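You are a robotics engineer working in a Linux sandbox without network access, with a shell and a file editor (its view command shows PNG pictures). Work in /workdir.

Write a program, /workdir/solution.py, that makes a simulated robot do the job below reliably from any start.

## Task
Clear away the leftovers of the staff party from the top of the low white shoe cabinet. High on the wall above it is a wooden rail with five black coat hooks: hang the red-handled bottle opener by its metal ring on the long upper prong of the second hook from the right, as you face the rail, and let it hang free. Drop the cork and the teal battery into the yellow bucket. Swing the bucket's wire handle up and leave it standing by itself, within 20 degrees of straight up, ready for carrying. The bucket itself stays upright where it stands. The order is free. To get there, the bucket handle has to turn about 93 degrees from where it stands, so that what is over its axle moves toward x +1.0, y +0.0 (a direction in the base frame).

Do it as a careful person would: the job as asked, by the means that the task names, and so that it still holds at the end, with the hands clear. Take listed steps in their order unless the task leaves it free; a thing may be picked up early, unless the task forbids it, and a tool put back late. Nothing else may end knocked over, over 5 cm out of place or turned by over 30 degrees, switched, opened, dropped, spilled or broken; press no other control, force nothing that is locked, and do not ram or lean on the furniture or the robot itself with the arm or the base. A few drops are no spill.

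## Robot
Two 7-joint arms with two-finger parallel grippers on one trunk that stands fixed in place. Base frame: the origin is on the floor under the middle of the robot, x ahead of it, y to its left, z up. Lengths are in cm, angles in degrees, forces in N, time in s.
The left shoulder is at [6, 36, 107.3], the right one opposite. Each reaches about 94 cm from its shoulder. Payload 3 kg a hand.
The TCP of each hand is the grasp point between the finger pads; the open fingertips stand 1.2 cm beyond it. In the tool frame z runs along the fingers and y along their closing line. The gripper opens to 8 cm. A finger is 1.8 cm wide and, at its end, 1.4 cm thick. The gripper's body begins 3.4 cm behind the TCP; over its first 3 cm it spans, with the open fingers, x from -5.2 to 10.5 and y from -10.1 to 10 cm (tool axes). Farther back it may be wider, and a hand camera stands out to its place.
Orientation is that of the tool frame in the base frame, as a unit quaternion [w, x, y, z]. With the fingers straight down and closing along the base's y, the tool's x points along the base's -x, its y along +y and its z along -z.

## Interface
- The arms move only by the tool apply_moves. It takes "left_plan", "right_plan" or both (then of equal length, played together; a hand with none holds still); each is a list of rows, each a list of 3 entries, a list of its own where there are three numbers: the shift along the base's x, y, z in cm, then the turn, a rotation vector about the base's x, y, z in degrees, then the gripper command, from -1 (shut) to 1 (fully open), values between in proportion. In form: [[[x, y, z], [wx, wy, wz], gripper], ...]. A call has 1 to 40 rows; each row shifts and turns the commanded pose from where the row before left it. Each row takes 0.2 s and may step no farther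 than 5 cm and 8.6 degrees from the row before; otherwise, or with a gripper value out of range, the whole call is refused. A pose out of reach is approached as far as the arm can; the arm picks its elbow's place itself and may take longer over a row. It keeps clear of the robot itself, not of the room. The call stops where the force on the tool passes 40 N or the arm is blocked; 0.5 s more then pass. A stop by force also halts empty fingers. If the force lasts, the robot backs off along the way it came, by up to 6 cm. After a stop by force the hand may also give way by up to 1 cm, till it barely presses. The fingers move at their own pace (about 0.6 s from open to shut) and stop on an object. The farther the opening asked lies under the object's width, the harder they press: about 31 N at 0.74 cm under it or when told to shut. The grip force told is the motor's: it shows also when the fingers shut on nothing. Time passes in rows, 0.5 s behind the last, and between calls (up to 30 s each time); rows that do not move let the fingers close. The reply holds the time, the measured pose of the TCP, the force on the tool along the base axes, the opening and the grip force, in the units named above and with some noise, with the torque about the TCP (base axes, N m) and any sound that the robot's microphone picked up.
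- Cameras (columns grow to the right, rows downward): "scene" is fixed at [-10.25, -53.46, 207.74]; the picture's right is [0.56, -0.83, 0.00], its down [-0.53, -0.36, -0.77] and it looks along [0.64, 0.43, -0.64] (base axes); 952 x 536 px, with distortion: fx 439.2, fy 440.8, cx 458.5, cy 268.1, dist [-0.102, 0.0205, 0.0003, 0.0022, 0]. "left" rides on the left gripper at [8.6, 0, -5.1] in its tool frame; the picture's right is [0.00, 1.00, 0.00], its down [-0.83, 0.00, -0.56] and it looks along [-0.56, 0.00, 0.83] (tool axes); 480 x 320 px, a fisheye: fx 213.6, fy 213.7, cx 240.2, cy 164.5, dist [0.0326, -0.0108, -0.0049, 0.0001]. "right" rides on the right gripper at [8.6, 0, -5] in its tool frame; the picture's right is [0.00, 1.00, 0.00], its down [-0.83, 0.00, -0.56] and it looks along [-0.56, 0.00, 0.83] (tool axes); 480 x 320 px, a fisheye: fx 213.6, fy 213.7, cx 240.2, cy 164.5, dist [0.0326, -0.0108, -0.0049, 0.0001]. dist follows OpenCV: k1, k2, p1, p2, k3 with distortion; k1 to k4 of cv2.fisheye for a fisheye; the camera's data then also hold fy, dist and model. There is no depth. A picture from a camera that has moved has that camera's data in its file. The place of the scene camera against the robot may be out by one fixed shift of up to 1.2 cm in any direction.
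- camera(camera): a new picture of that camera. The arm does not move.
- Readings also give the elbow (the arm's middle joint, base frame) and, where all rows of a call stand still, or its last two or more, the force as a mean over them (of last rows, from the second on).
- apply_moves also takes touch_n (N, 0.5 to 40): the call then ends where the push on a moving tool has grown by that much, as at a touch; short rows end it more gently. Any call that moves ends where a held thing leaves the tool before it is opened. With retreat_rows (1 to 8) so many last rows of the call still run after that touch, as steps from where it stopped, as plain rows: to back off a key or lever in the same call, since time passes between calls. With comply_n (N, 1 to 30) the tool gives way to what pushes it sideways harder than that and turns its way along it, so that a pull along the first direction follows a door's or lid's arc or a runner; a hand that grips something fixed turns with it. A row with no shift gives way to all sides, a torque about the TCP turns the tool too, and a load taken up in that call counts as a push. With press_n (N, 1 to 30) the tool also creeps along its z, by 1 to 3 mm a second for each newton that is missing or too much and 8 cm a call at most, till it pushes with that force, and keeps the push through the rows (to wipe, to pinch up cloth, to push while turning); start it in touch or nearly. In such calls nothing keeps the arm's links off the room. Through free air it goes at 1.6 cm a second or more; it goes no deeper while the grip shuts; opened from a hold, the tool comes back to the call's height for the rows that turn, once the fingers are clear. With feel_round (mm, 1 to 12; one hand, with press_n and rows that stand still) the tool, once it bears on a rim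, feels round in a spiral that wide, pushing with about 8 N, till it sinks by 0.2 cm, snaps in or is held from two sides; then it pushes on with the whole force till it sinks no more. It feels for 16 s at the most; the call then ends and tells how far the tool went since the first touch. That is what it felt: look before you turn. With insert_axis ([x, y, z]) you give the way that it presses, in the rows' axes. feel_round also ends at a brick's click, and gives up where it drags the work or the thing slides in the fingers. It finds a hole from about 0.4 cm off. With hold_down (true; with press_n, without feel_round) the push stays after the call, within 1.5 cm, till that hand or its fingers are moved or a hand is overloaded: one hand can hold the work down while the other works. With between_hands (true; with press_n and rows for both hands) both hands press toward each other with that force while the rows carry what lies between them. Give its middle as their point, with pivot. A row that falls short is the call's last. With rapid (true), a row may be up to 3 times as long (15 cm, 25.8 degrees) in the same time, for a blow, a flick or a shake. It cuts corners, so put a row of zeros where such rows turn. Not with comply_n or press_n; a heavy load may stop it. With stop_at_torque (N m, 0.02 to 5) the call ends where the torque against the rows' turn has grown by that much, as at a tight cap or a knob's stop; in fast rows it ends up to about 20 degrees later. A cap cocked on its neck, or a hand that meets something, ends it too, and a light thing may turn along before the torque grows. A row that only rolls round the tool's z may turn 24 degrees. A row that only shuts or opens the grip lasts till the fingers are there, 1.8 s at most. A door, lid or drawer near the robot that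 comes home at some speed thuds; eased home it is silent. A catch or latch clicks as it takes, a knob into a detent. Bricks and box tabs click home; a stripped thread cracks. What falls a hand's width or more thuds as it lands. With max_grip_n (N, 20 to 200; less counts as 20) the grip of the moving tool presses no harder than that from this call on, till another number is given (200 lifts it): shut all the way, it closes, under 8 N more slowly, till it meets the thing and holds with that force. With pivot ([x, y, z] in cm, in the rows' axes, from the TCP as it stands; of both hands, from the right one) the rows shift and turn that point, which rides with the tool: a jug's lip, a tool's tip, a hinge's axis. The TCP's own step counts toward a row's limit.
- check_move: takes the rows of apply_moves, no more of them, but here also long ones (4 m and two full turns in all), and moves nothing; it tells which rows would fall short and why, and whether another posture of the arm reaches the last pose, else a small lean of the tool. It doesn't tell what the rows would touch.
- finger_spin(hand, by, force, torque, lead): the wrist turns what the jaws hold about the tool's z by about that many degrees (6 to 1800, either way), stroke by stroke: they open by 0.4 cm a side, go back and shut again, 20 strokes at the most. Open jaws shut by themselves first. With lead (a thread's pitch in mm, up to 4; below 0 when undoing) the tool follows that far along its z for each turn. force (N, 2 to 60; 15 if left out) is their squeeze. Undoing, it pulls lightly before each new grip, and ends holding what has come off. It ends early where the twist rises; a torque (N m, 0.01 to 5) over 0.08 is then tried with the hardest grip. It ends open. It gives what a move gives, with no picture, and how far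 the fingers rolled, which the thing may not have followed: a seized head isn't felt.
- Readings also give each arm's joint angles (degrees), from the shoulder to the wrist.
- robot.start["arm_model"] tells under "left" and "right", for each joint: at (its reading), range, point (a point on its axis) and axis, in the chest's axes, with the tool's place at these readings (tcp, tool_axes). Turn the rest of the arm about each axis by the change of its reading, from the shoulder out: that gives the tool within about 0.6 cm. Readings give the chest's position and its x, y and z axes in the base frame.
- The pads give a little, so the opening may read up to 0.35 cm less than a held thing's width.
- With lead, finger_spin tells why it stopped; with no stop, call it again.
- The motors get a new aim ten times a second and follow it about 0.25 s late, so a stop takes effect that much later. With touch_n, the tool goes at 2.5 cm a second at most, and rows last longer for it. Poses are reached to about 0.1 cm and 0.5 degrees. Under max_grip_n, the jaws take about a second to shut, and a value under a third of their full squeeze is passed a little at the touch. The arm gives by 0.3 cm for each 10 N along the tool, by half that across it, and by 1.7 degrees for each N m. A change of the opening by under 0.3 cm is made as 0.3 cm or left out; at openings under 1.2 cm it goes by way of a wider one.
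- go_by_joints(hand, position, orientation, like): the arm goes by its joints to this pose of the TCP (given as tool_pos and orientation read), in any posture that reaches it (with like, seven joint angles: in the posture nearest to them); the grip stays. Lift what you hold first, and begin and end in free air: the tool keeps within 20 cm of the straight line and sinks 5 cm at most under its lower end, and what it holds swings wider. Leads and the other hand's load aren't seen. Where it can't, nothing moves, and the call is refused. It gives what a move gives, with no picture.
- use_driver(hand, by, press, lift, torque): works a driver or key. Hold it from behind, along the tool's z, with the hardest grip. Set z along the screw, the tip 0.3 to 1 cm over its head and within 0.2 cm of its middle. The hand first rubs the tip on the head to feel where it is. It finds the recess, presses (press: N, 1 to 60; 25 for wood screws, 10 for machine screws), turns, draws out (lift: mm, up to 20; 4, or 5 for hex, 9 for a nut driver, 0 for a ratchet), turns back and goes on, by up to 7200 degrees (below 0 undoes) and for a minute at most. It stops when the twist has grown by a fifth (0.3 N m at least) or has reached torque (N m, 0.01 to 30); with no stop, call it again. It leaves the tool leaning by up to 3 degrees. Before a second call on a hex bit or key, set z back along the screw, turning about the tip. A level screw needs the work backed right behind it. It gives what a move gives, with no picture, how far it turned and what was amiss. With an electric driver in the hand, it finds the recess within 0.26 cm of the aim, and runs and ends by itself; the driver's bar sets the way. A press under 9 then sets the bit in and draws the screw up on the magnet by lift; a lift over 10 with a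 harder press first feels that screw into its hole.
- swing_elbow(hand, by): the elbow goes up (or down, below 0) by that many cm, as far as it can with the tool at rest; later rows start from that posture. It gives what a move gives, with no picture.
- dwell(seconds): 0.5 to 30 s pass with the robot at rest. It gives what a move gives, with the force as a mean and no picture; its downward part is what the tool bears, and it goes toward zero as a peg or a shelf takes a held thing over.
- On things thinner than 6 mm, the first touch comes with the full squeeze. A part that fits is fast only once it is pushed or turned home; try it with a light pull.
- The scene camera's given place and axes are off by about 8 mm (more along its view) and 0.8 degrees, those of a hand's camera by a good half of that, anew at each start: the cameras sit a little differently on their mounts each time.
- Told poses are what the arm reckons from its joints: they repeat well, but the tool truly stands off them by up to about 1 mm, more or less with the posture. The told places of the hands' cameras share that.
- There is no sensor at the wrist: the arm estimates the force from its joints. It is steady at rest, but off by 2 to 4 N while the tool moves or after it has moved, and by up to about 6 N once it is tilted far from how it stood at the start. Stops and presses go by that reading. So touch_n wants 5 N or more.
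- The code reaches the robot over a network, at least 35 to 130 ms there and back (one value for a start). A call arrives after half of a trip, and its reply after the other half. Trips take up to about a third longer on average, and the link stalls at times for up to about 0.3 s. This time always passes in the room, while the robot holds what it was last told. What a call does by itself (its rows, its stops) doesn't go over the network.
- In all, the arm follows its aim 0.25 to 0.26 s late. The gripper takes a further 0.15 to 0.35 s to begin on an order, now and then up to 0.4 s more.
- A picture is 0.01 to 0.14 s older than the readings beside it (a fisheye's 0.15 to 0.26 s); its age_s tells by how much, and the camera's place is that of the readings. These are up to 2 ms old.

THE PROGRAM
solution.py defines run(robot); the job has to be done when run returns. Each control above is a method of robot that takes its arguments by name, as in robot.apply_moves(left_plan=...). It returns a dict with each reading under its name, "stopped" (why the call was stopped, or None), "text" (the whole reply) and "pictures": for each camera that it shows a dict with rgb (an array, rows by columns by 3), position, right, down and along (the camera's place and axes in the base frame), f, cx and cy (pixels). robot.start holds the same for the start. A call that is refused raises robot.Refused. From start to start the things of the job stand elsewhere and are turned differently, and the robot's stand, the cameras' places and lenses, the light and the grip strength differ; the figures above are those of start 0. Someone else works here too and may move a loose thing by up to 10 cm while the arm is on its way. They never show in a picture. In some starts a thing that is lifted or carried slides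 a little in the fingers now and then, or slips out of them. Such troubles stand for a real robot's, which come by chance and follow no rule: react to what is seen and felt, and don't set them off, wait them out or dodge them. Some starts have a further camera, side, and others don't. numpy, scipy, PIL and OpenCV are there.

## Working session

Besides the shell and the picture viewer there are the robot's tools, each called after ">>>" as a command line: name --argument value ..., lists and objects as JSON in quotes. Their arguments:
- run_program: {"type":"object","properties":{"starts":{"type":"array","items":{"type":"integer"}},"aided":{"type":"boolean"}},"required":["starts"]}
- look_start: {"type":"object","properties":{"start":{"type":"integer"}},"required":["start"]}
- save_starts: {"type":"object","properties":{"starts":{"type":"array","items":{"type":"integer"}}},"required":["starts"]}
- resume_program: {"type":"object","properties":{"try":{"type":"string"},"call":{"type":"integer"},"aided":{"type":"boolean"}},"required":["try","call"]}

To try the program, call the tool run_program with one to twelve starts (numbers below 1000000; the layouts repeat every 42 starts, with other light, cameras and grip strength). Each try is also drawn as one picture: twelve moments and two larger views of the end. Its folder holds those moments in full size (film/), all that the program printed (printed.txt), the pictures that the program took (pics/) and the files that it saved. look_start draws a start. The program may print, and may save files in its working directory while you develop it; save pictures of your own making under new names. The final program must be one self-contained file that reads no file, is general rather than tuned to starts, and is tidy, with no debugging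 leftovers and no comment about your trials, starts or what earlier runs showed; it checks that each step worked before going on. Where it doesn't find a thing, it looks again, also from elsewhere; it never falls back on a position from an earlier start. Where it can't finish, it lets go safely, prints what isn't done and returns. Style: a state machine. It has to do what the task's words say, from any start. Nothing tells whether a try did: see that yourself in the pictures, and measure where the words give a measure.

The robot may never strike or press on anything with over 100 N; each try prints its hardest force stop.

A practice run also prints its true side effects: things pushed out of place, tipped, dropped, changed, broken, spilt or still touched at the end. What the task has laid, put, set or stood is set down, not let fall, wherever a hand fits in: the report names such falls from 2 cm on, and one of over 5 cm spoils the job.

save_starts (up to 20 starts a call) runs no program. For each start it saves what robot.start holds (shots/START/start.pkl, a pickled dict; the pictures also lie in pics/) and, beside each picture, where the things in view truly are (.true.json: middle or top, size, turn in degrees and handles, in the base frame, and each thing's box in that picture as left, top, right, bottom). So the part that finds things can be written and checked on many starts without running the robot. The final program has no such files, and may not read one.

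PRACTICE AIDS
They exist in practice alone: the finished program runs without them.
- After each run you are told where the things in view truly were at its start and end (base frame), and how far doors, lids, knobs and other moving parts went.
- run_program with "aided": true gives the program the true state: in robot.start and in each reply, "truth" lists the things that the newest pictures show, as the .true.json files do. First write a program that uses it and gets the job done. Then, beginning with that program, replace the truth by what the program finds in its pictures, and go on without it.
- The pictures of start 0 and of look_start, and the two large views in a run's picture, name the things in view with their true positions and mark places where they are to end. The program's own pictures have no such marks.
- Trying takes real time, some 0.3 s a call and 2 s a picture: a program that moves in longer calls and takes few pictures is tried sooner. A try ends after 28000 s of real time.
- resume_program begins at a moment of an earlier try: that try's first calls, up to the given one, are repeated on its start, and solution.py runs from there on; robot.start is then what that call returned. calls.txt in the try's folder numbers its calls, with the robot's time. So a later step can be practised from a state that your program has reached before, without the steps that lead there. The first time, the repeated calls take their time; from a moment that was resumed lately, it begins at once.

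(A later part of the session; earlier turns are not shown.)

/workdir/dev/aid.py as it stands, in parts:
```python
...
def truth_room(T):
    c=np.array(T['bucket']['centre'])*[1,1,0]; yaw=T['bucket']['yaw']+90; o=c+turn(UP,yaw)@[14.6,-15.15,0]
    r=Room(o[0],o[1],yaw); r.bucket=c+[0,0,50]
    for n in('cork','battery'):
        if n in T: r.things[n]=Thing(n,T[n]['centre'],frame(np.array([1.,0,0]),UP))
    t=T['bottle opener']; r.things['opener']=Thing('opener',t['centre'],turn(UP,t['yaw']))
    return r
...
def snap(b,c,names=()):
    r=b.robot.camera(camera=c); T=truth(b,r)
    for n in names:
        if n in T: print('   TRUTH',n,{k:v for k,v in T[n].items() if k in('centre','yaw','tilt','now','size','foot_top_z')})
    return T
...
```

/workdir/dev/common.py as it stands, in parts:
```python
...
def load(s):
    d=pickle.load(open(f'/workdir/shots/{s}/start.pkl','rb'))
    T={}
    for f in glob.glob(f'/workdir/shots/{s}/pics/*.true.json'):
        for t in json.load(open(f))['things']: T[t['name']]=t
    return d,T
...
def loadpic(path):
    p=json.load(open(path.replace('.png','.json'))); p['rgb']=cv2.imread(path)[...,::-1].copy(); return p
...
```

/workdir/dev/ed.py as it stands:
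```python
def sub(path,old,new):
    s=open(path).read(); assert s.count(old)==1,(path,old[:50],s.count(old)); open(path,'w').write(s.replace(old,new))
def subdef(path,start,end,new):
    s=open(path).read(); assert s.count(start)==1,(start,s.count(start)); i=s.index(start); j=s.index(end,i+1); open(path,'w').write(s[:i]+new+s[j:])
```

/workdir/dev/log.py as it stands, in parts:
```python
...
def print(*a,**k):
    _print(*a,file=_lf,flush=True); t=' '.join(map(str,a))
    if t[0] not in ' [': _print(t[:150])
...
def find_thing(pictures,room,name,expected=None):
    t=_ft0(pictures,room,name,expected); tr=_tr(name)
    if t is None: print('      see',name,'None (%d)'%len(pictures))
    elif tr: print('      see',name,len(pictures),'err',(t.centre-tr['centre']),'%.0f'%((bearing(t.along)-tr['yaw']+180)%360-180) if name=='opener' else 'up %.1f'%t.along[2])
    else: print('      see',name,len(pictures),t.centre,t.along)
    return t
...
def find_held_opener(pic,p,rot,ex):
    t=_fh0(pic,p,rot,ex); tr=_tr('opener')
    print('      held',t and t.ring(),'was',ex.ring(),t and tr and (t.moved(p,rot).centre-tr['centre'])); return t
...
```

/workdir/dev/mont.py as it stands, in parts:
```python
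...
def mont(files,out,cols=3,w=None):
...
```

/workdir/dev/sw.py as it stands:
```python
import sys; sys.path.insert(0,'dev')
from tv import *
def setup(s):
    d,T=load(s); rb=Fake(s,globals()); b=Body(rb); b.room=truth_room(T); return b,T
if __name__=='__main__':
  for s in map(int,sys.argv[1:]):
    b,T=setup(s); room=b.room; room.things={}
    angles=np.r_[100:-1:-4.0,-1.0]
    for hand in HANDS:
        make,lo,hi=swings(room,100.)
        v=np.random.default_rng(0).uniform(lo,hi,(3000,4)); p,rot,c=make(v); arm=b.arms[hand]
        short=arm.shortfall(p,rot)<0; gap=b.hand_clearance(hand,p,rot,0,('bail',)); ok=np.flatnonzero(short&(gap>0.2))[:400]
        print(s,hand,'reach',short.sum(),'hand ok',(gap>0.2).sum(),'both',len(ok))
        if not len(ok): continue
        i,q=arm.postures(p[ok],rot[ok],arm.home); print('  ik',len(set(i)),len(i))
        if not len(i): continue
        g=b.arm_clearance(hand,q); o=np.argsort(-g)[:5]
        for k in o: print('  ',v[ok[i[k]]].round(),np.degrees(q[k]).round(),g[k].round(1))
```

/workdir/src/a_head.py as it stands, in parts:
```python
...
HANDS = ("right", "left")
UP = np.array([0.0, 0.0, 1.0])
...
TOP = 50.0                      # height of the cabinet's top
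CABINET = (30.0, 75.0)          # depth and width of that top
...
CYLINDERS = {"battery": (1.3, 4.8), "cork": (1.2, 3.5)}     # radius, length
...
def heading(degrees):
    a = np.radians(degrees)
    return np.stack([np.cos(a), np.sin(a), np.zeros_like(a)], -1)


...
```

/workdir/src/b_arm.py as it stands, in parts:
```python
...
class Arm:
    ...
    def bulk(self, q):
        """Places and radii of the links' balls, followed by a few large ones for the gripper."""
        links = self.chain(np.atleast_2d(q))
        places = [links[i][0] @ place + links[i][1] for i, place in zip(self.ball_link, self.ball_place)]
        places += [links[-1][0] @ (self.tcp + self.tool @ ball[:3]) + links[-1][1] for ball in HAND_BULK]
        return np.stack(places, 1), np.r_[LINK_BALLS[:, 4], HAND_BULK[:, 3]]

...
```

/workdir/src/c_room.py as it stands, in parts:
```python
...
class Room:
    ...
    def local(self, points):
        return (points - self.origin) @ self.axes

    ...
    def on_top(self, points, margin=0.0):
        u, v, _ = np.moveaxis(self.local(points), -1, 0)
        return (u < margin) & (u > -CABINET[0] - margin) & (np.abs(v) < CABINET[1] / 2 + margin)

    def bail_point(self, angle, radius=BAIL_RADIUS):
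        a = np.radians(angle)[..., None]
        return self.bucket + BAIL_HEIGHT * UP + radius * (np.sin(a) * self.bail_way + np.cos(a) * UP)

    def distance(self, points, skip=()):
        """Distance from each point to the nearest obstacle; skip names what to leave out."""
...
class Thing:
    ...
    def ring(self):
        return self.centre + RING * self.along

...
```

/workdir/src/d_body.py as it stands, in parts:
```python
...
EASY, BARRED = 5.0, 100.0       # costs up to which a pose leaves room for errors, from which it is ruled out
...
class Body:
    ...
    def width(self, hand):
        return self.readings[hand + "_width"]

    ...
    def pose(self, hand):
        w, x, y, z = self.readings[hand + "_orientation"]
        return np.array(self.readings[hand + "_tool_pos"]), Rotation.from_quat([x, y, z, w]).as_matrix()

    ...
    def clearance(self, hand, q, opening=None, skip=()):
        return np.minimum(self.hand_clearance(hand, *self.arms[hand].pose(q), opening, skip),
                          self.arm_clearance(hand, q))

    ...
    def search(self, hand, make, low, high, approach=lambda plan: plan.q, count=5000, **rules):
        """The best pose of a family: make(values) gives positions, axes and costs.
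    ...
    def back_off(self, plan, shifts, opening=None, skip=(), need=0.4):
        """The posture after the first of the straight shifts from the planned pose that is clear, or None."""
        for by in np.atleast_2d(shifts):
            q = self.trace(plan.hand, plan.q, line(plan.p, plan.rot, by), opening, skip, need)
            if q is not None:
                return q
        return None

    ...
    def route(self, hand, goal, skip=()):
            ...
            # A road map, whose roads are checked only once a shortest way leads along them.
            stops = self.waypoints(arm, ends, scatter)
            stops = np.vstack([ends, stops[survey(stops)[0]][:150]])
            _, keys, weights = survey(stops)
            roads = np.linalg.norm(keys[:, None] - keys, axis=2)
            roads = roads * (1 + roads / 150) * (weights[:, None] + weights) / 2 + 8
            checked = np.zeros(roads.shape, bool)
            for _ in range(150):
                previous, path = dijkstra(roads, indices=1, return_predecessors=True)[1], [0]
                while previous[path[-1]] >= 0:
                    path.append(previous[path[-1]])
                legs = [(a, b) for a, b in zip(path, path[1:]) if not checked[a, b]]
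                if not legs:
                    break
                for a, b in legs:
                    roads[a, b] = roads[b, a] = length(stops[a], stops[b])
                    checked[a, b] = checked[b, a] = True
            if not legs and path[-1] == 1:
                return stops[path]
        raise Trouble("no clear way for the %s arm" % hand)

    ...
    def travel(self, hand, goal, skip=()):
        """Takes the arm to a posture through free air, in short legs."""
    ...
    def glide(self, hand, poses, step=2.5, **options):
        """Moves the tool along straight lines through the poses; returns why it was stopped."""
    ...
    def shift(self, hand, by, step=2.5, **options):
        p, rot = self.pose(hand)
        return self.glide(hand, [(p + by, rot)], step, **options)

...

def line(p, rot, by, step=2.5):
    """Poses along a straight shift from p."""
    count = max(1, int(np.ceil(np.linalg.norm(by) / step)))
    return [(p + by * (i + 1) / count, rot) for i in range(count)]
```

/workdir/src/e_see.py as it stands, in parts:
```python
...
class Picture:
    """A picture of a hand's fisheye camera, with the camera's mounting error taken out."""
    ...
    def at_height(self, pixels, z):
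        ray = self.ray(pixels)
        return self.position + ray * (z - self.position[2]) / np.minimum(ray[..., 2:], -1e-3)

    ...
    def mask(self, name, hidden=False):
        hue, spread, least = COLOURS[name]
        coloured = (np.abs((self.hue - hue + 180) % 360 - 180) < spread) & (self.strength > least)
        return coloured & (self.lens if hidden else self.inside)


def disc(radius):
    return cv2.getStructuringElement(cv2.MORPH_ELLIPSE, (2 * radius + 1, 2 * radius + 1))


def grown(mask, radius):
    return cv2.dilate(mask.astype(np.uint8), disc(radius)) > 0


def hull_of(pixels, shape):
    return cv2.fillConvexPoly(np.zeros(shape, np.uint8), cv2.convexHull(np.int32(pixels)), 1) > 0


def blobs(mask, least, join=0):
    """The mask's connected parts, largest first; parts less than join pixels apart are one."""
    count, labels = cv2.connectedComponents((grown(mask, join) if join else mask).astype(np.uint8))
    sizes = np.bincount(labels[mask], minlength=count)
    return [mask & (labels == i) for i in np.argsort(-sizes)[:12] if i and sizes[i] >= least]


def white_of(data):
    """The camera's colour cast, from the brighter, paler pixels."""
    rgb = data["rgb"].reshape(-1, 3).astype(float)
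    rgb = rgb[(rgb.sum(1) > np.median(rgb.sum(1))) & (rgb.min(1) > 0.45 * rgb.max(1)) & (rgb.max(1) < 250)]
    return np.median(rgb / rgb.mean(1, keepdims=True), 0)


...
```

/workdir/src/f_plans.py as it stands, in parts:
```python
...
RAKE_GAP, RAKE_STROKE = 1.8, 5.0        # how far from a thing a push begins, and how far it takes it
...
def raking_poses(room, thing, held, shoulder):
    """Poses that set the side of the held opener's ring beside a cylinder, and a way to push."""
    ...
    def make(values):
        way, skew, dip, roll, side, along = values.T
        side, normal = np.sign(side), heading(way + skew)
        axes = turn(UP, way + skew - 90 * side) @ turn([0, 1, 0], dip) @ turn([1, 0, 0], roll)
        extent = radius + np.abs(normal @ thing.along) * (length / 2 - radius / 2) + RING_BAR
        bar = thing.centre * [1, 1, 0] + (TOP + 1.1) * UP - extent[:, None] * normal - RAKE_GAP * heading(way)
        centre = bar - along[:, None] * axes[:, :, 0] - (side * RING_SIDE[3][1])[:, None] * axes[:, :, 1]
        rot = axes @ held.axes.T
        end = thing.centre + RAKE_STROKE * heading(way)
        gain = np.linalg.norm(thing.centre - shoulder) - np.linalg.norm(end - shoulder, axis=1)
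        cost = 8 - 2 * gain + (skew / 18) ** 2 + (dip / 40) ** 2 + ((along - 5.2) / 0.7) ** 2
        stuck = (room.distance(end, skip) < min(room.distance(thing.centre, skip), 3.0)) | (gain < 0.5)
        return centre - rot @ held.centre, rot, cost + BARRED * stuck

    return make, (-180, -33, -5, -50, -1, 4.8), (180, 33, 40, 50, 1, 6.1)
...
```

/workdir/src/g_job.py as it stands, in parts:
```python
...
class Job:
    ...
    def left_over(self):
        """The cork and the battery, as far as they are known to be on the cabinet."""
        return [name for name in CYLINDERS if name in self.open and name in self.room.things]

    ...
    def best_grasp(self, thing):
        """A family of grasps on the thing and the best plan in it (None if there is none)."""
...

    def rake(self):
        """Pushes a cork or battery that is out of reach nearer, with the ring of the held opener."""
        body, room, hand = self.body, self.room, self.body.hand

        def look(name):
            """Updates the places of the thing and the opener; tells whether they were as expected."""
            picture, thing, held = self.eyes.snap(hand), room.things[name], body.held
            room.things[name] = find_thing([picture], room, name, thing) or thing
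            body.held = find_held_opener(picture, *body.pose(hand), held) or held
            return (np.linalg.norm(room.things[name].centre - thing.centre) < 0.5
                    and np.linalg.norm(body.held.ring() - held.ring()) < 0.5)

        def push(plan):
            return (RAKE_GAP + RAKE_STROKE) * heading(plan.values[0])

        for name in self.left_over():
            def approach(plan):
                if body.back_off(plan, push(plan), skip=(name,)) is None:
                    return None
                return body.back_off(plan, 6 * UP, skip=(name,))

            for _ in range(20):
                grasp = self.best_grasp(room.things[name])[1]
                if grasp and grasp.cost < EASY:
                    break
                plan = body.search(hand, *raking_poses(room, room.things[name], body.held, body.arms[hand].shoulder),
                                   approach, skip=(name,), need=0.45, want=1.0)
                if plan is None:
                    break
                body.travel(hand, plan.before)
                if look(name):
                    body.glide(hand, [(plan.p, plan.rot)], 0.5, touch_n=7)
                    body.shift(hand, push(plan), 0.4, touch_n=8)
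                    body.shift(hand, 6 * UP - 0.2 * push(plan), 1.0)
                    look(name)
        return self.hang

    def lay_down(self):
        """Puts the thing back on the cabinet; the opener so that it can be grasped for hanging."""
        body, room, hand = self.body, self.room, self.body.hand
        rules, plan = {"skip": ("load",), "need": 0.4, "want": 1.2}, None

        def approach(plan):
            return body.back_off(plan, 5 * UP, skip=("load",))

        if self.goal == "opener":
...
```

```bash
cd /workdir; export OMP_NUM_THREADS=1 OPENBLAS_NUM_THREADS=1; cat > /tmp/e.py <<'EOF'
import sys; sys.path.insert(0,'dev')
from ed import *
sub('src/d_body.py','''                previous, path = dijkstra(roads, indices=1, return_predecessors=True)[1], [0]
                while previous[path[-1]] >= 0:
                    path.append(previous[path[-1]])
                legs = [(a, b) for a, b in zip(path, path[1:]) if not checked[a, b]]
''','''                path = shortest(roads)
                legs = [(a, b) for a, b in zip(path, path[1:]) if not checked[a, b]]
''')
sub('src/d_body.py','''            if not legs and path[-1] == 1:
                return stops[path]
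''','''            path = shortest(np.where(checked, roads, np.inf))
            if path[-1] == 1:
                return stops[path]
''')
sub('src/d_body.py','''def line(p, rot, by, step=2.5):''','''def shortest(roads):
    """The stops on the shortest way from stop 0 to stop 1; only stop 0 if there is none."""
    previous, path = dijkstra(roads, indices=1, return_predecessors=True)[1], [0]
    while previous[path[-1]] >= 0:
        path.append(previous[path[-1]])
    return path


def line(p, rot, by, step=2.5):''')
sub('src/c_room.py','''    def bail_point(''','''    def from_brink(self, points):
        """How far the points are inside the edges over which a thing could fall off the top."""
        u, v, _ = np.moveaxis(self.local(points), -1, 0)
        return np.minimum(u + CABINET[0], CABINET[1] / 2 - np.abs(v))

    def bail_point(''')
sub('src/f_plans.py','''        stuck = (room.distance(end, skip) < min(room.distance(thing.centre, skip), 3.0)) | (gain < 0.5)
        return centre - rot @ held.centre, rot, cost + BARRED * stuck
''','''        stuck = (room.distance(end, skip) < min(room.distance(thing.centre, skip), 3.0)) | (gain < 0.5)
        return centre - rot @ held.centre, rot, cost + BARRED * (stuck | (room.from_brink(end) < 7))
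''')
subdef('src/g_job.py','    def rake(self):','    def lay_down(self):','''    def rake(self):
        """Pushes a cork or battery that is out of reach nearer, with the ring of the held opener."""
        body, room, hand = self.body, self.room, self.body.hand

        def look(name):
            """Updates the places of the thing and the opener; tells whether they were as expected."""
            picture, thing, held = self.eyes.snap(hand), room.things[name], body.held
            seen = find_thing([picture], room, name, thing)
            if seen is None:
                self.spot(name)
                return False
            room.things[name] = seen
            body.held = find_held_opener(picture, *body.pose(hand), held) or held
            return max(np.linalg.norm(seen.centre - thing.centre), np.linalg.norm(body.held.ring() - held.ring())) < 0.5

        def push(plan):
            return (RAKE_GAP + RAKE_STROKE) * heading(plan.values[0])

        for name in self.left_over():
            def approach(plan):
                if body.back_off(plan, push(plan), skip=(name,)) is None:
                    return None
                return body.back_off(plan, 6 * UP, skip=(name,))

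            for strokes in range(12):
                if name not in room.things or body.width(hand) < 1.0:
                    break
                grasp = self.best_grasp(room.things[name])[1]
                if grasp and grasp.cost < EASY + strokes / 2:
                    break
                plan = body.search(hand, *raking_poses(room, room.things[name], body.held, body.arms[hand].shoulder),
                                   approach, skip=(name,), need=0.45, want=1.0)
                if plan is None:
                    break
                body.travel(hand, plan.before)
                if look(name):
                    body.glide(hand, [(plan.p, plan.rot)], 0.5, touch_n=7)
                    body.shift(hand, push(plan), 0.4, touch_n=8)
                    body.shift(hand, 6 * UP - 0.2 * push(plan), 1.0)
                    look(name)
        return self.hang

''')
EOF
cat dev/ed.py; grep -n "missed the\|no longer\|refused" runs/01[34]*/log.txt | head -20
```

```text
def sub(path,old,new):
    s=open(path).read(); assert s.count(old)==1,(path,old[:50],s.count(old)); open(path,'w').write(s.replace(old,new))
def subdef(path,start,end,new):
    s=open(path).read(); assert s.count(start)==1,(start,s.count(start)); i=s.index(start); j=s.index(end,i+1); open(path,'w').write(s[:i]+new+s[j:])
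runs/013_start4/log.txt:23:reach: the battery is no longer where it was
runs/013_start40/log.txt:22:reach: the battery is no longer where it was
runs/014_start16/log.txt:44:      refused [  8. -42.   6. 129. -61.  72.  22.] [ 24. -65.   4. 123. -76.  84.  55.]
runs/014_start16/log.txt:45:find_hook: a move was refused: it found no way there; nothing moved
runs/014_start17/log.txt:23:grasp: the fingers missed the battery
runs/014_start18/log.txt:38:reach: the cork is no longer where it was
runs/014_start8/log.txt:67:grasp: the fingers missed the opener
```

```bash
cd /workdir; sed -n 12,40p runs/014_start17/log.txt | cut -c1-200; echo; sed -n 50,85p runs/014_start8/log.txt | cut -c1-200; echo; sed -n 28,48p runs/014_start18/log.txt | cut -c1-200; echo;  sed -n 14,32p runs/013_start4/log.txt | cut -c1-200; echo; sed -n 14,30p runs/013_start40/log.txt | cut -c1-200
```

```text
      room err [-0.04  0.45] 0.0 ['battery', 'cork', 'opener']
[7|10s|cpu 4] locate battery right
      see battery 1 err [-0.2  -0.05  0.  ] up 1.0
      see battery 2 err [-0.13 -0.09  0.  ] up 1.0
      see battery 2 err [-0.13 -0.09  0.  ] up 1.0
      see cork 2 err [-0.24 -0.03  0.05] up 1.0
      see opener 2 err [ 5.29 -0.1  -0.37] 178
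[13|19s|cpu 6] reach battery right
      plan cylinder_grasps right ('0.1', [-110.1, 0.2, -2.7, 1.4, 0.0], [6, 67, 3, 111, -1, 1, -61])
      see battery 1 err [-0.09 -0.18  0.  ] up 1.0
[17|25s|cpu 6] grasp battery right
grasp: the fingers missed the battery
[22|34s|cpu 6] recover battery right
[24|38s|cpu 6] locate battery right
      see battery 1 err [-0.13 -0.01  0.  ] up 1.0
      see battery 2 err [-0.11 -0.05  0.  ] up 1.0
      see battery 2 err [-0.11 -0.05  0.  ] up 1.0
      see cork 2 err [ 0.44  0.08 -0.5 ] up 0.0
      see opener 2 err [ 5.3  -0.09 -0.37] 179
[30|46s|cpu 8] reach battery right
      plan cylinder_grasps right ('0.1', [-140.8, -0.5, -0.7, 1.5, 0.0], [3, 68, 1, 107, -7, 4, -30])
      see battery 1 err [-0.16 -0.09  0.  ] up 1.0
[33|49s|cpu 9] grasp battery right
[37|57s|cpu 9] drop battery right
      plan dropping_places right ('0.7', [-139.7, 0.5, 0.2, 47.5, 0.4, 4.1], [23, 60, 4, 79, -4, 42, -12])
      bucket 1 ('err', array([-0.09, -0.01]))
[46|76s|cpu 10] check_bucket battery right
      bucket 1 ('err', array([-0.08, -0.13]))
[49|79s|cpu 11] locate cork right

      plan opener_grasps left None
      plan opener_grasps left ('4.6', [-0.1, 0.8, 0.1, -2.7, 0.7], [3, 89, 4, 57, -9, 34, -42])
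      plan opener_grasps right None
      see opener 1 err [-0.03 -0.24 -0.37] -1
[98|153s|cpu 22] grasp opener left
[102|160s|cpu 22] lay_down opener left
      plan laying_places left ('3.3', [-21.4, -9.3, -26.4], [32, 82, -16, 74, -15, 46, -39])
      stop: stopped in row 8 (left hand): the force on the tool changed by as much as was asked; the commanded pose now li [ 1.5  0.4 -0.2]
[107|170s|cpu 23] locate opener left
      see opener 1 err [ 0.12 -0.15 -0.37] -1
      see opener 2 err [ 0.15  0.02 -0.37] -1
      see opener 2 err [ 0.15  0.02 -0.37] -1
[114|180s|cpu 25] reach opener left
      plan opener_grasps left ('3.6', [-1.0, 0.0, 33.9, -4.6, 0.7], [32, 82, -15, 74, -17, 46, -39])
      see opener 1 err [-0.14 -0.12 -0.37] -0
[118|187s|cpu 25] grasp opener left
      stop: stopped in row 8 (left hand): the force on the tool changed by as much as was asked; the commanded pose now li [-1.5  1.2  0.5]
grasp: the fingers missed the opener
[122|193s|cpu 25] recover opener left
[124|197s|cpu 25] locate opener left
      see opener 1 err [-0.11 -0.31 -0.37] -1
      see opener 2 err [ 0.07 -0.11 -0.37] -0
      see opener 2 err [ 0.07 -0.11 -0.37] -0
[130|205s|cpu 27] reach opener left
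      plan opener_grasps left ('5.6', [-1.0, 1.6, 30.4, -4.2, 0.8], [23, 93, 0, 48, -30, 60, -36])
      see opener 1 err [-0.14 -0.11 -0.37] -1
[134|212s|cpu 29] grasp opener left
[138|220s|cpu 29] rake opener left
[138|220s|cpu 29] hang opener left
      plan threading_poses left ('1.5', [-2.2, 51.9, -0.0], [48, 10, -40, 62, -65, 56, -115])
      held [7.21 0.13 6.36] was [7.46 0.01 6.05] [ 0.05  0.17 -0.27]
      stop: stopped in row 7 (left hand): the force on the tool changed by as much as was asked; the commanded pose now li [1.1 0.4 1.1]
[152|245s|cpu 31] check_hook opener left
[157|251s|cpu 32] swing handle left
      bucket 1 ('err', array([ 0.04, -0.24]))
      bucket 2 ('err', array([-0.07, -0.24]))

[33|50s|cpu 9] check_bucket battery right
      bucket 1 ('err', array([-0.21,  0.61]))
[36|53s|cpu 10] locate cork right
      see cork 1 err [-0.22 -0.    0.05] up 1.0
      see cork 2 err [-0.17 -0.12  0.05] up 1.0
      see cork 2 err [-0.17 -0.12  0.05] up 1.0
      see opener 2 err [ 5.29  0.03 -0.37] 179
[46|66s|cpu 12] reach cork right
      plan cylinder_grasps right ('1.8', [-29.9, -0.4, 3.1, 1.2, 0.3], [-15, 89, 26, 66, -53, 34, -118])
      see cork None (1)
reach: the cork is no longer where it was
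[50|71s|cpu 13] recover cork right
[52|75s|cpu 13] locate cork right
      see cork None (1)
      see cork 1 err [ 0.03  0.43 -0.5 ] up 0.0
      see cork 2 err [-0.   -0.25  0.05] up 1.0
      see cork 2 err [-0.   -0.25  0.05] up 1.0
      see opener 2 err [ 5.15  0.46 -0.37] -179
[64|92s|cpu 16] reach cork right
      plan cylinder_grasps right ('1.5', [22.7, -0.3, 14.8, 1.3, 0.3], [-9, 84, 13, 75, -33, 10, -180])
      see cork 1 err [ 0.17 -0.01  0.05] up 1.0

      see battery 1 err [ 0.02 -0.03  0.  ] up 1.0
      see battery 2 err [0.05 0.11 0.  ] up 1.0
      see battery 2 err [0.05 0.11 0.  ] up 1.0
      see cork 2 err [0.12 0.06 0.05] up 1.0
      see opener 2 err [ 0.2  -0.22 -0.37] -0
[17|25s|cpu 6] reach battery right
      plan cylinder_grasps right None
      plan cylinder_grasps left ('12.6', [46.1, 18.6, 51.1, 1.0, 0.8], [31, 98, -2, 41, -80, 45, -30])
      see battery None (1)
reach: the battery is no longer where it was
[32|47s|cpu 8] recover battery left
[34|51s|cpu 8] locate battery left
      see battery None (1)
      see battery 1 err [-0.29 -0.41  0.  ] up 1.0
      see battery 2 err [-0.05  0.07  0.  ] up 1.0
      see battery 2 err [-0.05  0.07  0.  ] up 1.0
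      see cork 2 err [ 0.08 -0.05  0.05] up 1.0
      see opener 2 err [-0.04 -0.06 -0.37] -1
[50|75s|cpu 12] reach battery left

      see battery 1 err [-0.18 -0.14  0.  ] up 1.0
      see battery 2 err [ 0.06 -0.01  0.  ] up 1.0
      see battery 2 err [ 0.06 -0.01  0.  ] up 1.0
      see cork 2 err [ 0.19 -0.02  0.05] up 1.0
      see opener None (2)
[23|36s|cpu 7] reach battery left
      plan cylinder_grasps left ('0.8', [97.4, -2.7, 33.4, 1.5, 0.0], [22, 86, -23, 69, -10, 43, -58])
      see battery None (1)
reach: the battery is no longer where it was
[27|41s|cpu 8] recover battery left
[29|45s|cpu 8] locate battery left
      see battery 1 err [0.17 0.14 0.  ] up 1.0
      see battery 2 err [0.14 0.08 0.  ] up 1.0
      see battery 2 err [0.14 0.08 0.  ] up 1.0
      see cork 2 err [ 0.74  0.15 -0.5 ] up 0.0
      see opener 2 err [ 0.11 -0.02 -0.37] -0
[35|54s|cpu 10] reach battery left
```

```bash
cd /workdir; sed -n 14,26p runs/014_start17/calls.txt | cut -c1-400; echo; sed -n 116,125p runs/014_start8/calls.txt | cut -c1-500; ls runs/014_start17/pics | head -30
```

```text
14 22.2 s apply_moves
15 23.5 s go_by_joints
16 24.7 s dwell
17 24.8 s camera
18 25.7 s apply_moves
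19 29.1 s apply_moves
20 30.7 s apply_moves
21 32.6 s apply_moves
22 33.8 s apply_moves
23 36.5 s dwell
24 37.7 s apply_moves
25 40.8 s go_by_joints
26 41.9 s dwell

116 185.6 s go_by_joints
117 186.7 s dwell
118 186.8 s camera
119 187.7 s apply_moves
120 190.9 s apply_moves
121 192.2 s apply_moves
122 193.3 s apply_moves
123 195.9 s dwell
124 197.1 s apply_moves
125 200.0 s go_by_joints
000_left.json
000_left.png
000_right.json
000_right.png
000_scene.json
000_scene.png
005_right.json
005_right.png
009_right.json
009_right.png
012_right.json
012_right.png
016_right.json
016_right.png
021_right.json
021_right.png
034_right.json
034_right.png
037_right.json
037_right.png
041_right.json
041_right.png
054_right.json
054_right.png
062_right.json
062_right.png
069_right.json
069_right.png
073_right.json
073_right.png
```

```bash
cd /workdir; ls runs/014_start18/pics runs/013_start40/pics runs/013_start4/pics | grep png | tr '\n' ' ' | cut -c1-1500; echo; cat runs/014_start17/printed.txt; cat dev/tv.py dev/mont.py
```

```text
000_left.png 000_right.png 000_scene.png 000_side.png 005_right.png 008_right.png 014_right.png 021_right.png 039_left.png 049_left.png 054_left.png 062_left.png 077_right.png 091_right.png 098_right.png 105_right.png 109_right.png 113_right.png 125_right.png 132_right.png 141_right.png 145_right.png 148_right.png 153_right.png 161_right.png 166_right.png 179_right.png 182_right.png 188_right.png 202_right.png 206_right.png 210_right.png 223_right.png 234_right.png 241_right.png 244_right.png 257_right.png 000_left.png 000_right.png 000_scene.png 000_side.png 005_right.png 010_right.png 015_right.png 029_left.png 034_left.png 040_left.png 044_left.png 048_left.png 060_left.png 069_left.png 075_left.png 083_left.png 090_left.png 095_left.png 100_left.png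 106_left.png 110_left.png 114_left.png 121_left.png 133_left.png 139_left.png 148_left.png 152_left.png 162_left.png 172_left.png 179_left.png 186_left.png 198_left.png 205_left.png 209_left.png 213_left.png 232_left.png 000_left.png 000_right.png 000_scene.png 005_right.png 009_right.png 012_right.png 016_right.png 021_right.png 024_right.png 036_right.png 045_right.png 052_right.png 057_right.png 062_right.png 071_right.png 075_right.png 080_right.png 086_right.png 098_right.png 106_right.png 112_right.png 116_right.png 121_right.png 128_right.png 137_right.png 141_right.png 145_right.png 163_right.png 166_right.png 170_right.png 185_right.png 197_right.png 202_right.png 206_right.png 224_right.png 

grasp: the fingers missed the battery
END cpu 34 lay_down
import sys,time; sys.path.insert(0,'dev')
from fake import *
exec(''.join(open(f'src/{n}.py').read() for n in('a_head','b_arm','c_room','d_body','e_see','f_plans'))+open('dev/aid.py').read())
def toolpose(d,h):
    w,x,y,z=d[h+'_orientation']; return np.array(d[h+'_tool_pos']),Rotation.from_quat([x,y,z,w]).as_matrix()
if __name__=='__main__':
    S=[];A=[]
    for s in range(46):
        d,T=load(s)
        for h in HANDS:
            p,R=toolpose(d,h); pic=Picture(d['pictures'][h]); pads=p+(PAD_MIDDLE*[[1,-1,1],[1,1,1]])@R.T
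            seen=find_pads(pic,pic.project(pads))
            if seen is None: print('no pads',s,h); continue
            S.append(seen); A.append(np.r_[(pic.position-p)@R,(pic.axes@R).ravel()])
    S=np.array(S);A=np.array(A); print(S.mean(0),S.std(0),pic.project(pads)); print(A.mean(0).round(3).tolist(),A.std(0).round(3).tolist())
    print('sep',np.diff(S,axis=1).mean(0),np.diff(S,axis=1).std(0))
    cam=A.mean(0)[:3]; ax=A.mean(0)[3:].reshape(3,3)
    for r in pic.ray(S.mean(0))@pic.axes.T@ax:
        for y in(4.3,4.45,4.6): print(cam+r*(np.sign(r[1])*y-cam[1])/r[1])
import sys,cv2,numpy as np
def mont(files,out,cols=3,w=None):
    ims=[cv2.imread(f) if isinstance(f,str) else f for f in files]
    if w: ims=[cv2.resize(i,(w,int(i.shape[0]*w/i.shape[1])),interpolation=cv2.INTER_AREA if w<i.shape[1] else cv2.INTER_CUBIC) for i in ims]
    H=max(i.shape[0] for i in ims);W=max(i.shape[1] for i in ims)
    rows=(len(ims)+cols-1)//cols
    M=np.zeros((rows*H,cols*W,3),np.uint8)
    for k,i in enumerate(ims):
        M[(k//cols)*H:(k//cols)*H+i.shape[0],(k%cols)*W:(k%cols)*W+i.shape[1]]=i
    cv2.imwrite(out,M)
if __name__=='__main__':
    mont(sys.argv[4:],sys.argv[1],int(sys.argv[2]),int(sys.argv[3]) or None)
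```

```bash
cd /workdir; python3 dev/mont.py /tmp/m.png 3 480 runs/014_start18/pics/049_*.png runs/014_start18/pics/054_*.png runs/013_start40/pics/02[1-9]_left.png runs/013_start4/pics/03[0-9]_left.png runs/014_start17/pics/016_right.png runs/014_start17/pics/021_right.png 2>&1 | tail -1; for d in 014_start18 013_start40 013_start4; do echo $d; ls runs/$d/pics | grep png | head -14 | tr '\n' ' '; grep -n camera runs/$d/calls.txt | head -12 | tr '\n' ' '; echo; done
```

```text
AttributeError: 'NoneType' object has no attribute 'shape'
014_start18
000_left.png 000_right.png 000_scene.png 005_right.png 009_right.png 012_right.png 016_right.png 021_right.png 024_right.png 036_right.png 045_right.png 052_right.png 057_right.png 062_right.png 4:4 6.2 s camera 7:7 10.4 s camera 10:10 14.7 s camera 13:13 18.8 s camera 17:17 23.6 s camera 20:20 26.6 s camera 30:30 41.2 s camera 36:36 52.9 s camera 42:42 60.2 s camera 46:46 65.5 s camera 50:50 71.1 s camera 57:57 82.6 s camera 
013_start40
000_left.png 000_right.png 000_scene.png 000_side.png 005_right.png 010_right.png 015_right.png 029_left.png 034_left.png 040_left.png 044_left.png 048_left.png 060_left.png 069_left.png 4:4 6.3 s camera 8:8 11.9 s camera 12:12 18.5 s camera 23:23 35.8 s camera 27:27 41.2 s camera 32:32 49.6 s camera 35:35 54.0 s camera 38:38 58.3 s camera 48:48 74.5 s camera 55:55 88.0 s camera 60:60 95.6 s camera 66:66 107.2 s camera 
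013_start4
000_left.png 000_right.png 000_scene.png 000_side.png 005_right.png 008_right.png 014_right.png 021_right.png 039_left.png 049_left.png 054_left.png 062_left.png 077_right.png 091_right.png 4:4 6.0 s camera 7:7 10.1 s camera 12:12 17.1 s camera 17:17 25.3 s camera 32:32 46.9 s camera 40:40 58.8 s camera 44:44 64.3 s camera 50:50 75.1 s camera 62:62 94.3 s camera 73:73 113.2 s camera 79:79 123.9 s camera 85:85 133.5 s camera 
```

```bash
cd /workdir; python3 dev/mont.py /tmp/m.png 3 480 runs/014_start18/pics/062_right.png runs/014_start18/pics/071_right.png runs/013_start40/pics/034_left.png runs/013_start4/pics/039_left.png runs/014_start17/pics/021_right.png runs/014_start17/pics/034_right.png
```

```text
(no output)
```

View /tmp/m.png

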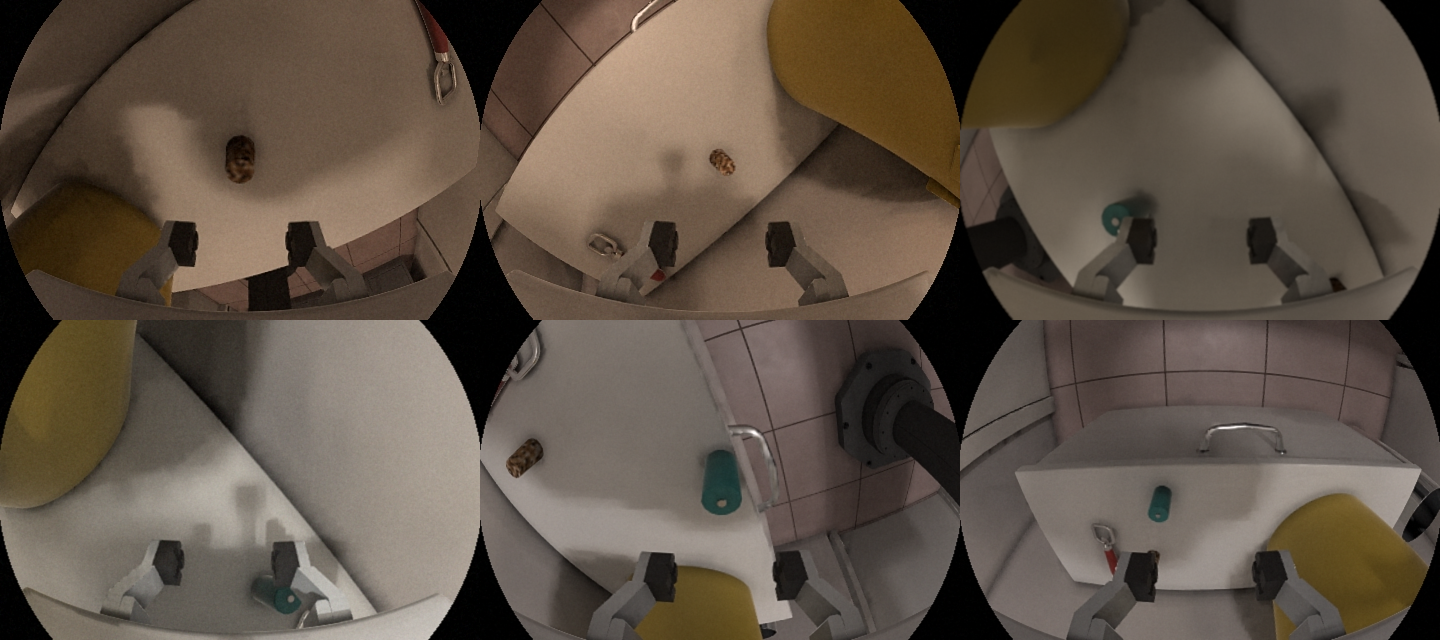

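```bash
cd /workdir; export OMP_NUM_THREADS=1 OPENBLAS_NUM_THREADS=1; cat > dev/ck.py <<'EOF'
import sys; sys.path.insert(0,'dev')
from tv import *
from mont import mont
ims=[]
for f in sys.argv[1:]:
    d=loadpic(f); h=f[-9:-4].strip('_'); w=white_of(loadpic(os.path.dirname(f)+'/000_%s.png'%h)); pic=Picture(d,np.zeros(6),w); print(w,white_of(d))
    m=pic.mask('cork'); b=pic.mask('bucket'); im=np.clip(pic.rgb*1.4,0,255).astype(np.uint8)[...,::-1].copy(); o=im.copy(); o[m]=(255,0,0); o[b]=(0,255,0); ims+=[im,o]
mont(ims,'/tmp/m.png',2)
EOF
python3 dev/ck.py runs/014_start18/pics/062_right.png runs/014_start18/pics/071_right.png
```

```text
[1.21 0.99 0.81] [1.21 0.99 0.8 ]
[1.21 0.99 0.81] [1.2  0.99 0.81]
```

View /tmp/m.png

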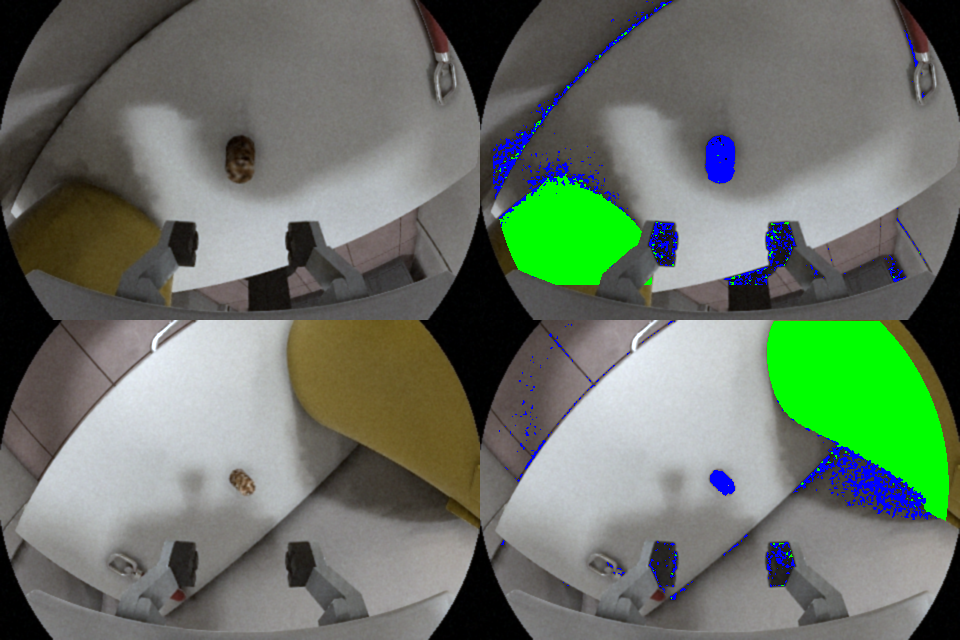

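```bash
cd /workdir; export OMP_NUM_THREADS=1 OPENBLAS_NUM_THREADS=1; cat > dev/ck2.py <<'EOF'
import sys; sys.path.insert(0,'dev')
from tv import *
rows=[]
for run in sorted(glob.glob('runs/01[34]_start*')):
    s=int(run.split('start')[1]); d,T=load(s); room=truth_room(T)
    W={h:white_of(loadpic(run+'/pics/000_%s.png'%h)) for h in HANDS}
    for f in sorted(glob.glob(run+'/pics/*.png')):
        h=f[:-4].split('_')[-1]
        if h not in HANDS: continue
        pic=Picture(loadpic(f),np.zeros(6),W[h])
        for name in('cork','battery','opener'):
            radius, length = CYLINDERS.get(name, (1.0, 8.7)); mask=pic.mask(name)
            if name=='cork':
                for bucket in blobs(pic.mask("bucket"), 2500, 3): mask &= ~grown(hull_of(pic.pixels[bucket], mask.shape), 3)
                mask = cv2.morphologyEx(mask.astype(np.uint8), cv2.MORPH_OPEN, disc(1)) > 0
            for blob in blobs(mask,12,1):
                place=pic.at_height(pic.pixels[blob].mean(0),TOP+1.5); dist=np.linalg.norm(place-pic.position)
                area=2.2*radius*length*(pic.focus[0]/dist)**2; r=np.log(blob.sum()/area)
                if room.on_top(place,1.5) and abs(r)<np.log(3.5):
                    tr=T.get({'opener':'bottle opener'}.get(name,name)); off=np.linalg.norm((place-tr['centre'])[:2]) if tr else -1
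                    rows.append((name,f,off,dist,r,np.median(pic.strength[blob]),blob.sum()/hull_of(pic.pixels[blob],blob.shape).sum(),np.median(pic.hue[blob]),np.median(pic.grey[blob]),*pic.pixels[blob].mean(0)))
pickle.dump(rows,open('/tmp/rows.pkl','wb'))
for name in('cork','battery','opener'):
    A=np.array([r[2:] for r in rows if r[0]==name]); good=(A[:,0]<(4.5 if name=='opener' else 2))&(A[:,0]>=0)
    for tag,B in(('near',A[good]),('else',A[~good])): print(name,tag,len(B)); print(np.percentile(B[:,1:7],[0,2,10,50,90,100],axis=0))
EOF
python3 dev/ck2.py
```

```text
cork near 178
[[ 10.69  -1.24   0.18   0.87  46.58  26.73]
 [ 13.94  -1.15   0.19   0.91  47.7   32.01]
 [ 16.15  -0.77   0.22   0.94  48.94  40.56]
 [ 30.64  -0.32   0.28   0.96  51.25  55.08]
 [ 87.76  -0.09   0.33   1.    53.66  73.75]
 [119.12   0.12   0.43   1.    55.69 106.38]]
cork else 58
[[ 14.93  -1.25   0.14   0.27  40.14  11.46]
 [ 15.14  -1.21   0.15   0.39  43.5   12.14]
 [ 22.51  -1.04   0.15   0.48  51.51  14.  ]
 [ 34.3   -0.58   0.18   0.67  54.49  23.71]
 [ 58.79  -0.19   0.35   0.97  57.64  54.27]
 [125.33   0.07   0.45   1.    59.1   65.12]]
battery near 128
[[  16.65   -1.08    0.27    0.87 -179.06   37.95]
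 [  16.81   -1.03    0.28    0.92 -178.58   42.57]
 [  25.09   -0.75    0.32    0.93 -178.12   46.43]
 [  43.4    -0.31    0.45    0.95 -175.53   58.32]
 [  93.87   -0.16    0.55    0.97  177.7    80.67]
 [ 121.02    0.26    0.6     1.    178.57  114.85]]
battery else 103
[[  15.15   -1.25    0.28    0.76 -178.74   34.33]
 [  16.45   -1.22    0.3     0.8  -178.58   38.67]
 [  18.36   -1.12    0.37    0.92 -177.7    44.52]
 [  47.63   -0.57    0.51    0.94  172.5    58.54]
 [  50.91   -0.17    0.57    0.97  176.36   84.96]
 [ 115.48    0.22    0.61    1.    178.21  111.84]]
opener near 234
[[ 13.8   -1.08   0.41   0.8   -0.07  31.47]
 [ 14.54  -0.99   0.47   0.86   0.98  36.52]
 [ 19.85  -0.66   0.54   0.9    2.25  40.87]
 [ 31.87  -0.28   0.7    0.94   4.03  52.89]
 [ 89.03  -0.13   0.81   0.96   7.17  68.45]
 [122.35   1.08   0.98   0.98  10.33  97.19]]
opener else 102
[[11.96 -1.15  0.6   0.79  0.99 31.62]
 [14.24 -0.76  0.63  0.89  1.8  32.73]
 [15.18 -0.42  0.66  0.92  2.42 37.2 ]
 [20.51 -0.22  0.76  0.95  4.84 47.98]
 [25.87  1.17  0.88  0.97  5.87 66.04]
 [90.03  1.24  0.94  0.97  9.2  87.79]]
```

```bash
cd /workdir; python3 - <<'EOF'
import pickle,numpy as np
rows=pickle.load(open('/tmp/rows.pkl','rb'))
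for r in rows:
    if r[0]=='cork' and not(0<=r[2]<2) and r[6]>0.7: print(r[1][5:],np.round(r[2:],2).tolist())
EOF
```

```text
013_start36/pics/008_right.png [34.03, 64.6, -1.25, 0.15, 0.83, 55.3, 27.85, 218.41, 210.0]
013_start36/pics/037_right.png [8.33, 20.5, -0.67, 0.31, 0.91, 55.14, 40.71, 306.03, 214.91]
013_start36/pics/040_right.png [9.18, 14.93, -0.19, 0.39, 0.98, 54.85, 34.18, 239.26, 162.62]
013_start36/pics/097_right.png [29.23, 39.96, -1.0, 0.19, 0.73, 56.76, 12.89, 216.46, 276.66]
013_start4/pics/161_right.png [35.56, 45.87, -0.78, 0.17, 0.74, 53.24, 15.37, 440.0, 185.73]
013_start40/pics/110_left.png [33.52, 52.0, -0.68, 0.16, 0.75, 58.63, 19.85, 406.15, 147.92]
013_start40/pics/139_left.png [4.54, 16.93, -0.6, 0.33, 0.96, 50.81, 37.94, 151.25, 49.25]
013_start40/pics/172_left.png [4.79, 25.87, -0.37, 0.28, 0.97, 51.92, 52.64, 240.72, 160.31]
013_start40/pics/179_left.png [4.62, 23.85, -0.42, 0.26, 0.98, 49.79, 62.01, 239.5, 158.52]
013_start40/pics/186_left.png [5.09, 15.06, -0.26, 0.3, 0.95, 52.5, 44.64, 241.96, 145.92]
014_start18/pics/000_right.png [-1.0, 87.81, -0.87, 0.3, 0.96, 52.71, 52.08, 258.22, 96.3]
014_start18/pics/005_right.png [-1.0, 54.85, -0.29, 0.35, 0.93, 54.8, 41.65, 204.05, 162.63]
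014_start18/pics/009_right.png [-1.0, 50.41, -0.42, 0.28, 0.97, 51.38, 65.12, 203.79, 139.46]
014_start18/pics/009_right.png [-1.0, 64.01, -1.05, 0.16, 0.73, 52.76, 36.0, 218.44, 206.69]
014_start18/pics/012_right.png [-1.0, 38.09, -0.17, 0.32, 0.96, 52.0, 57.94, 304.04, 233.33]
014_start18/pics/016_right.png [-1.0, 36.78, -0.18, 0.31, 0.98, 53.67, 55.09, 199.76, 249.69]
014_start18/pics/021_right.png [-1.0, 27.55, -0.85, 0.35, 0.84, 53.21, 41.44, 146.44, 244.88]
014_start18/pics/024_right.png [-1.0, 31.49, -0.28, 0.35, 0.99, 53.83, 51.36, 219.79, 273.12]
014_start18/pics/052_right.png [-1.0, 26.13, -0.39, 0.33, 0.95, 52.9, 53.92, 241.46, 161.75]
014_start18/pics/057_right.png [-1.0, 24.27, -0.32, 0.37, 0.92, 54.81, 40.39, 239.71, 160.76]
014_start18/pics/062_right.png [-1.0, 15.65, -0.38, 0.45, 0.94, 54.31, 25.25, 239.98, 159.22]
014_start18/pics/071_right.png [-1.0, 26.27, -0.41, 0.31, 0.97, 52.66, 63.14, 241.93, 162.02]
014_start18/pics/075_right.png [-1.0, 47.81, -0.25, 0.31, 0.96, 51.56, 58.83, 294.39, 198.46]
014_start18/pics/080_right.png [-1.0, 23.37, -0.38, 0.42, 0.96, 52.71, 32.7, 243.4, 161.44]
014_start18/pics/086_right.png [-1.0, 15.67, -0.54, 0.41, 0.96, 53.33, 28.33, 238.1, 160.3]
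014_start36/pics/093_right.png [37.28, 49.11, -0.7, 0.16, 0.79, 56.72, 22.47, 174.54, 278.99]
014_start36/pics/363_right.png [30.84, 64.05, -0.72, 0.18, 0.78, 58.41, 18.83, 252.92, 271.94]
014_start8/pics/000_right.png [33.01, 125.33, -0.46, 0.16, 1.0, 40.14, 23.49, 422.53, 95.88]
```

```bash
cd /workdir; sed -n 38,52p runs/014_start16/log.txt | cut -c1-200; grep -h -B3 -A3 refused runs/0*/log.txt runs/0*/printed.txt | cut -c1-200 | head -50; python3 - <<'EOF'
import sys; sys.path.insert(0,'dev')
from sw import *
b,T=setup(16)
for h in HANDS:
    a=b.arms[h]; q=np.radians([[8,-42,6,129,-61,72,22],[24,-65,4,123,-76,84,55]]); p,R=a.pose(q); print(h,p,b.clearance(h,q),np.degrees(a.low),np.degrees(a.high)); print(a.bulk(q)[0][1][[3,6,8,11,17,22,25,26,27,28]])
EOF
```

```text
[58|92s|cpu 15] drop cork right
      plan dropping_places right ('0.8', [-87.0, 6.9, -0.4, 135.5, 1.1, 4.0], [-25, 31, 6, 138, -17, 18, -96])
      bucket 1 ('err', array([-0.01,  0.02]))
[67|109s|cpu 16] check_bucket cork right
      bucket 1 ('err', array([ 0.01, -0.05]))
[70|114s|cpu 17] find_hook opener right
      refused [  8. -42.   6. 129. -61.  72.  22.] [ 24. -65.   4. 123. -76.  84.  55.]
find_hook: a move was refused: it found no way there; nothing moved
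[72|118s|cpu 18] recover opener right
[74|121s|cpu 18] find_hook opener right
      tip [ -8.17 -13.95 170.13] [ 33.66 -74.65 170.13] right
[89|143s|cpu 22] locate opener right
      see opener 1 err [ 0.01 -0.06 -0.37] -0
      see opener 2 err [ 0.03  0.03 -0.37] -0
      see opener 2 err [ 0.03  0.03 -0.37] -0
[67|109s|cpu 16] check_bucket cork right
      bucket 1 ('err', array([ 0.01, -0.05]))
[70|114s|cpu 17] find_hook opener right
      refused [  8. -42.   6. 129. -61.  72.  22.] [ 24. -65.   4. 123. -76.  84.  55.]
find_hook: a move was refused: it found no way there; nothing moved
[72|118s|cpu 18] recover opener right
[74|121s|cpu 18] find_hook opener right
      tip [ -8.17 -13.95 170.13] [ 33.66 -74.65 170.13] right
--
[61|102s|cpu 14] check_bucket cork right
      bucket 1 ('err', array([-0.1 , -0.19]))
[64|106s|cpu 14] find_hook opener right
find_hook: a move was refused: it found no way there; nothing moved
[66|111s|cpu 15] recover opener right
[68|116s|cpu 15] find_hook opener right
find_hook: a move was refused: it found no way there; nothing moved
[69|119s|cpu 16] recover opener right
[71|123s|cpu 16] find_hook opener right
      tip [ -8.12 -14.11 170.06] [ 33.57 -81.68 170.06] right
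--
find_hook: a move was refused: it found no way there; nothing moved
END cpu 42 drag lay_down
right [[ 45.97 -40.06 139.96]
 [ 26.27 -43.88 158.3 ]] [15.94 16.18] [-163.54  -98.54 -163.54    6.46 -163.54  -32.54 -208.54] [163.54  98.54 163.54 173.54 163.54 178.54 118.54]
[[ -8.9  -42.65 114.9 ]
 [-19.75 -40.52 127.69]
 [-17.25 -45.73 128.15]
 [-10.55 -41.48 142.69]
 [  8.78 -30.54 152.44]
 [ 17.84 -33.16 159.51]
 [ 17.26 -42.12 159.14]
 [ 26.66 -34.67 158.69]
 [ 25.04 -42.31 158.48]
 [ 21.91 -38.82 150.87]]
left [[ 45.98  40.04 139.97]
 [ 26.28  43.86 158.31]] [-4.02  7.78] [-163.54  -98.54 -163.54    6.46 -163.54  -32.54 -208.54] [163.54  98.54 163.54 173.54 163.54 178.54 118.54]
[[ -8.9   42.63 114.9 ]
 [-19.75  40.49 127.69]
 [-17.25  45.71 128.14]
 [-10.55  41.46 142.7 ]
 [  8.79  30.53 152.44]
 [ 17.83  33.14 159.51]
 [ 26.66  34.66 158.7 ]
 [ 17.26  42.11 159.15]
 [ 25.04  42.3  158.49]
 [ 21.91  38.8  150.88]]
```

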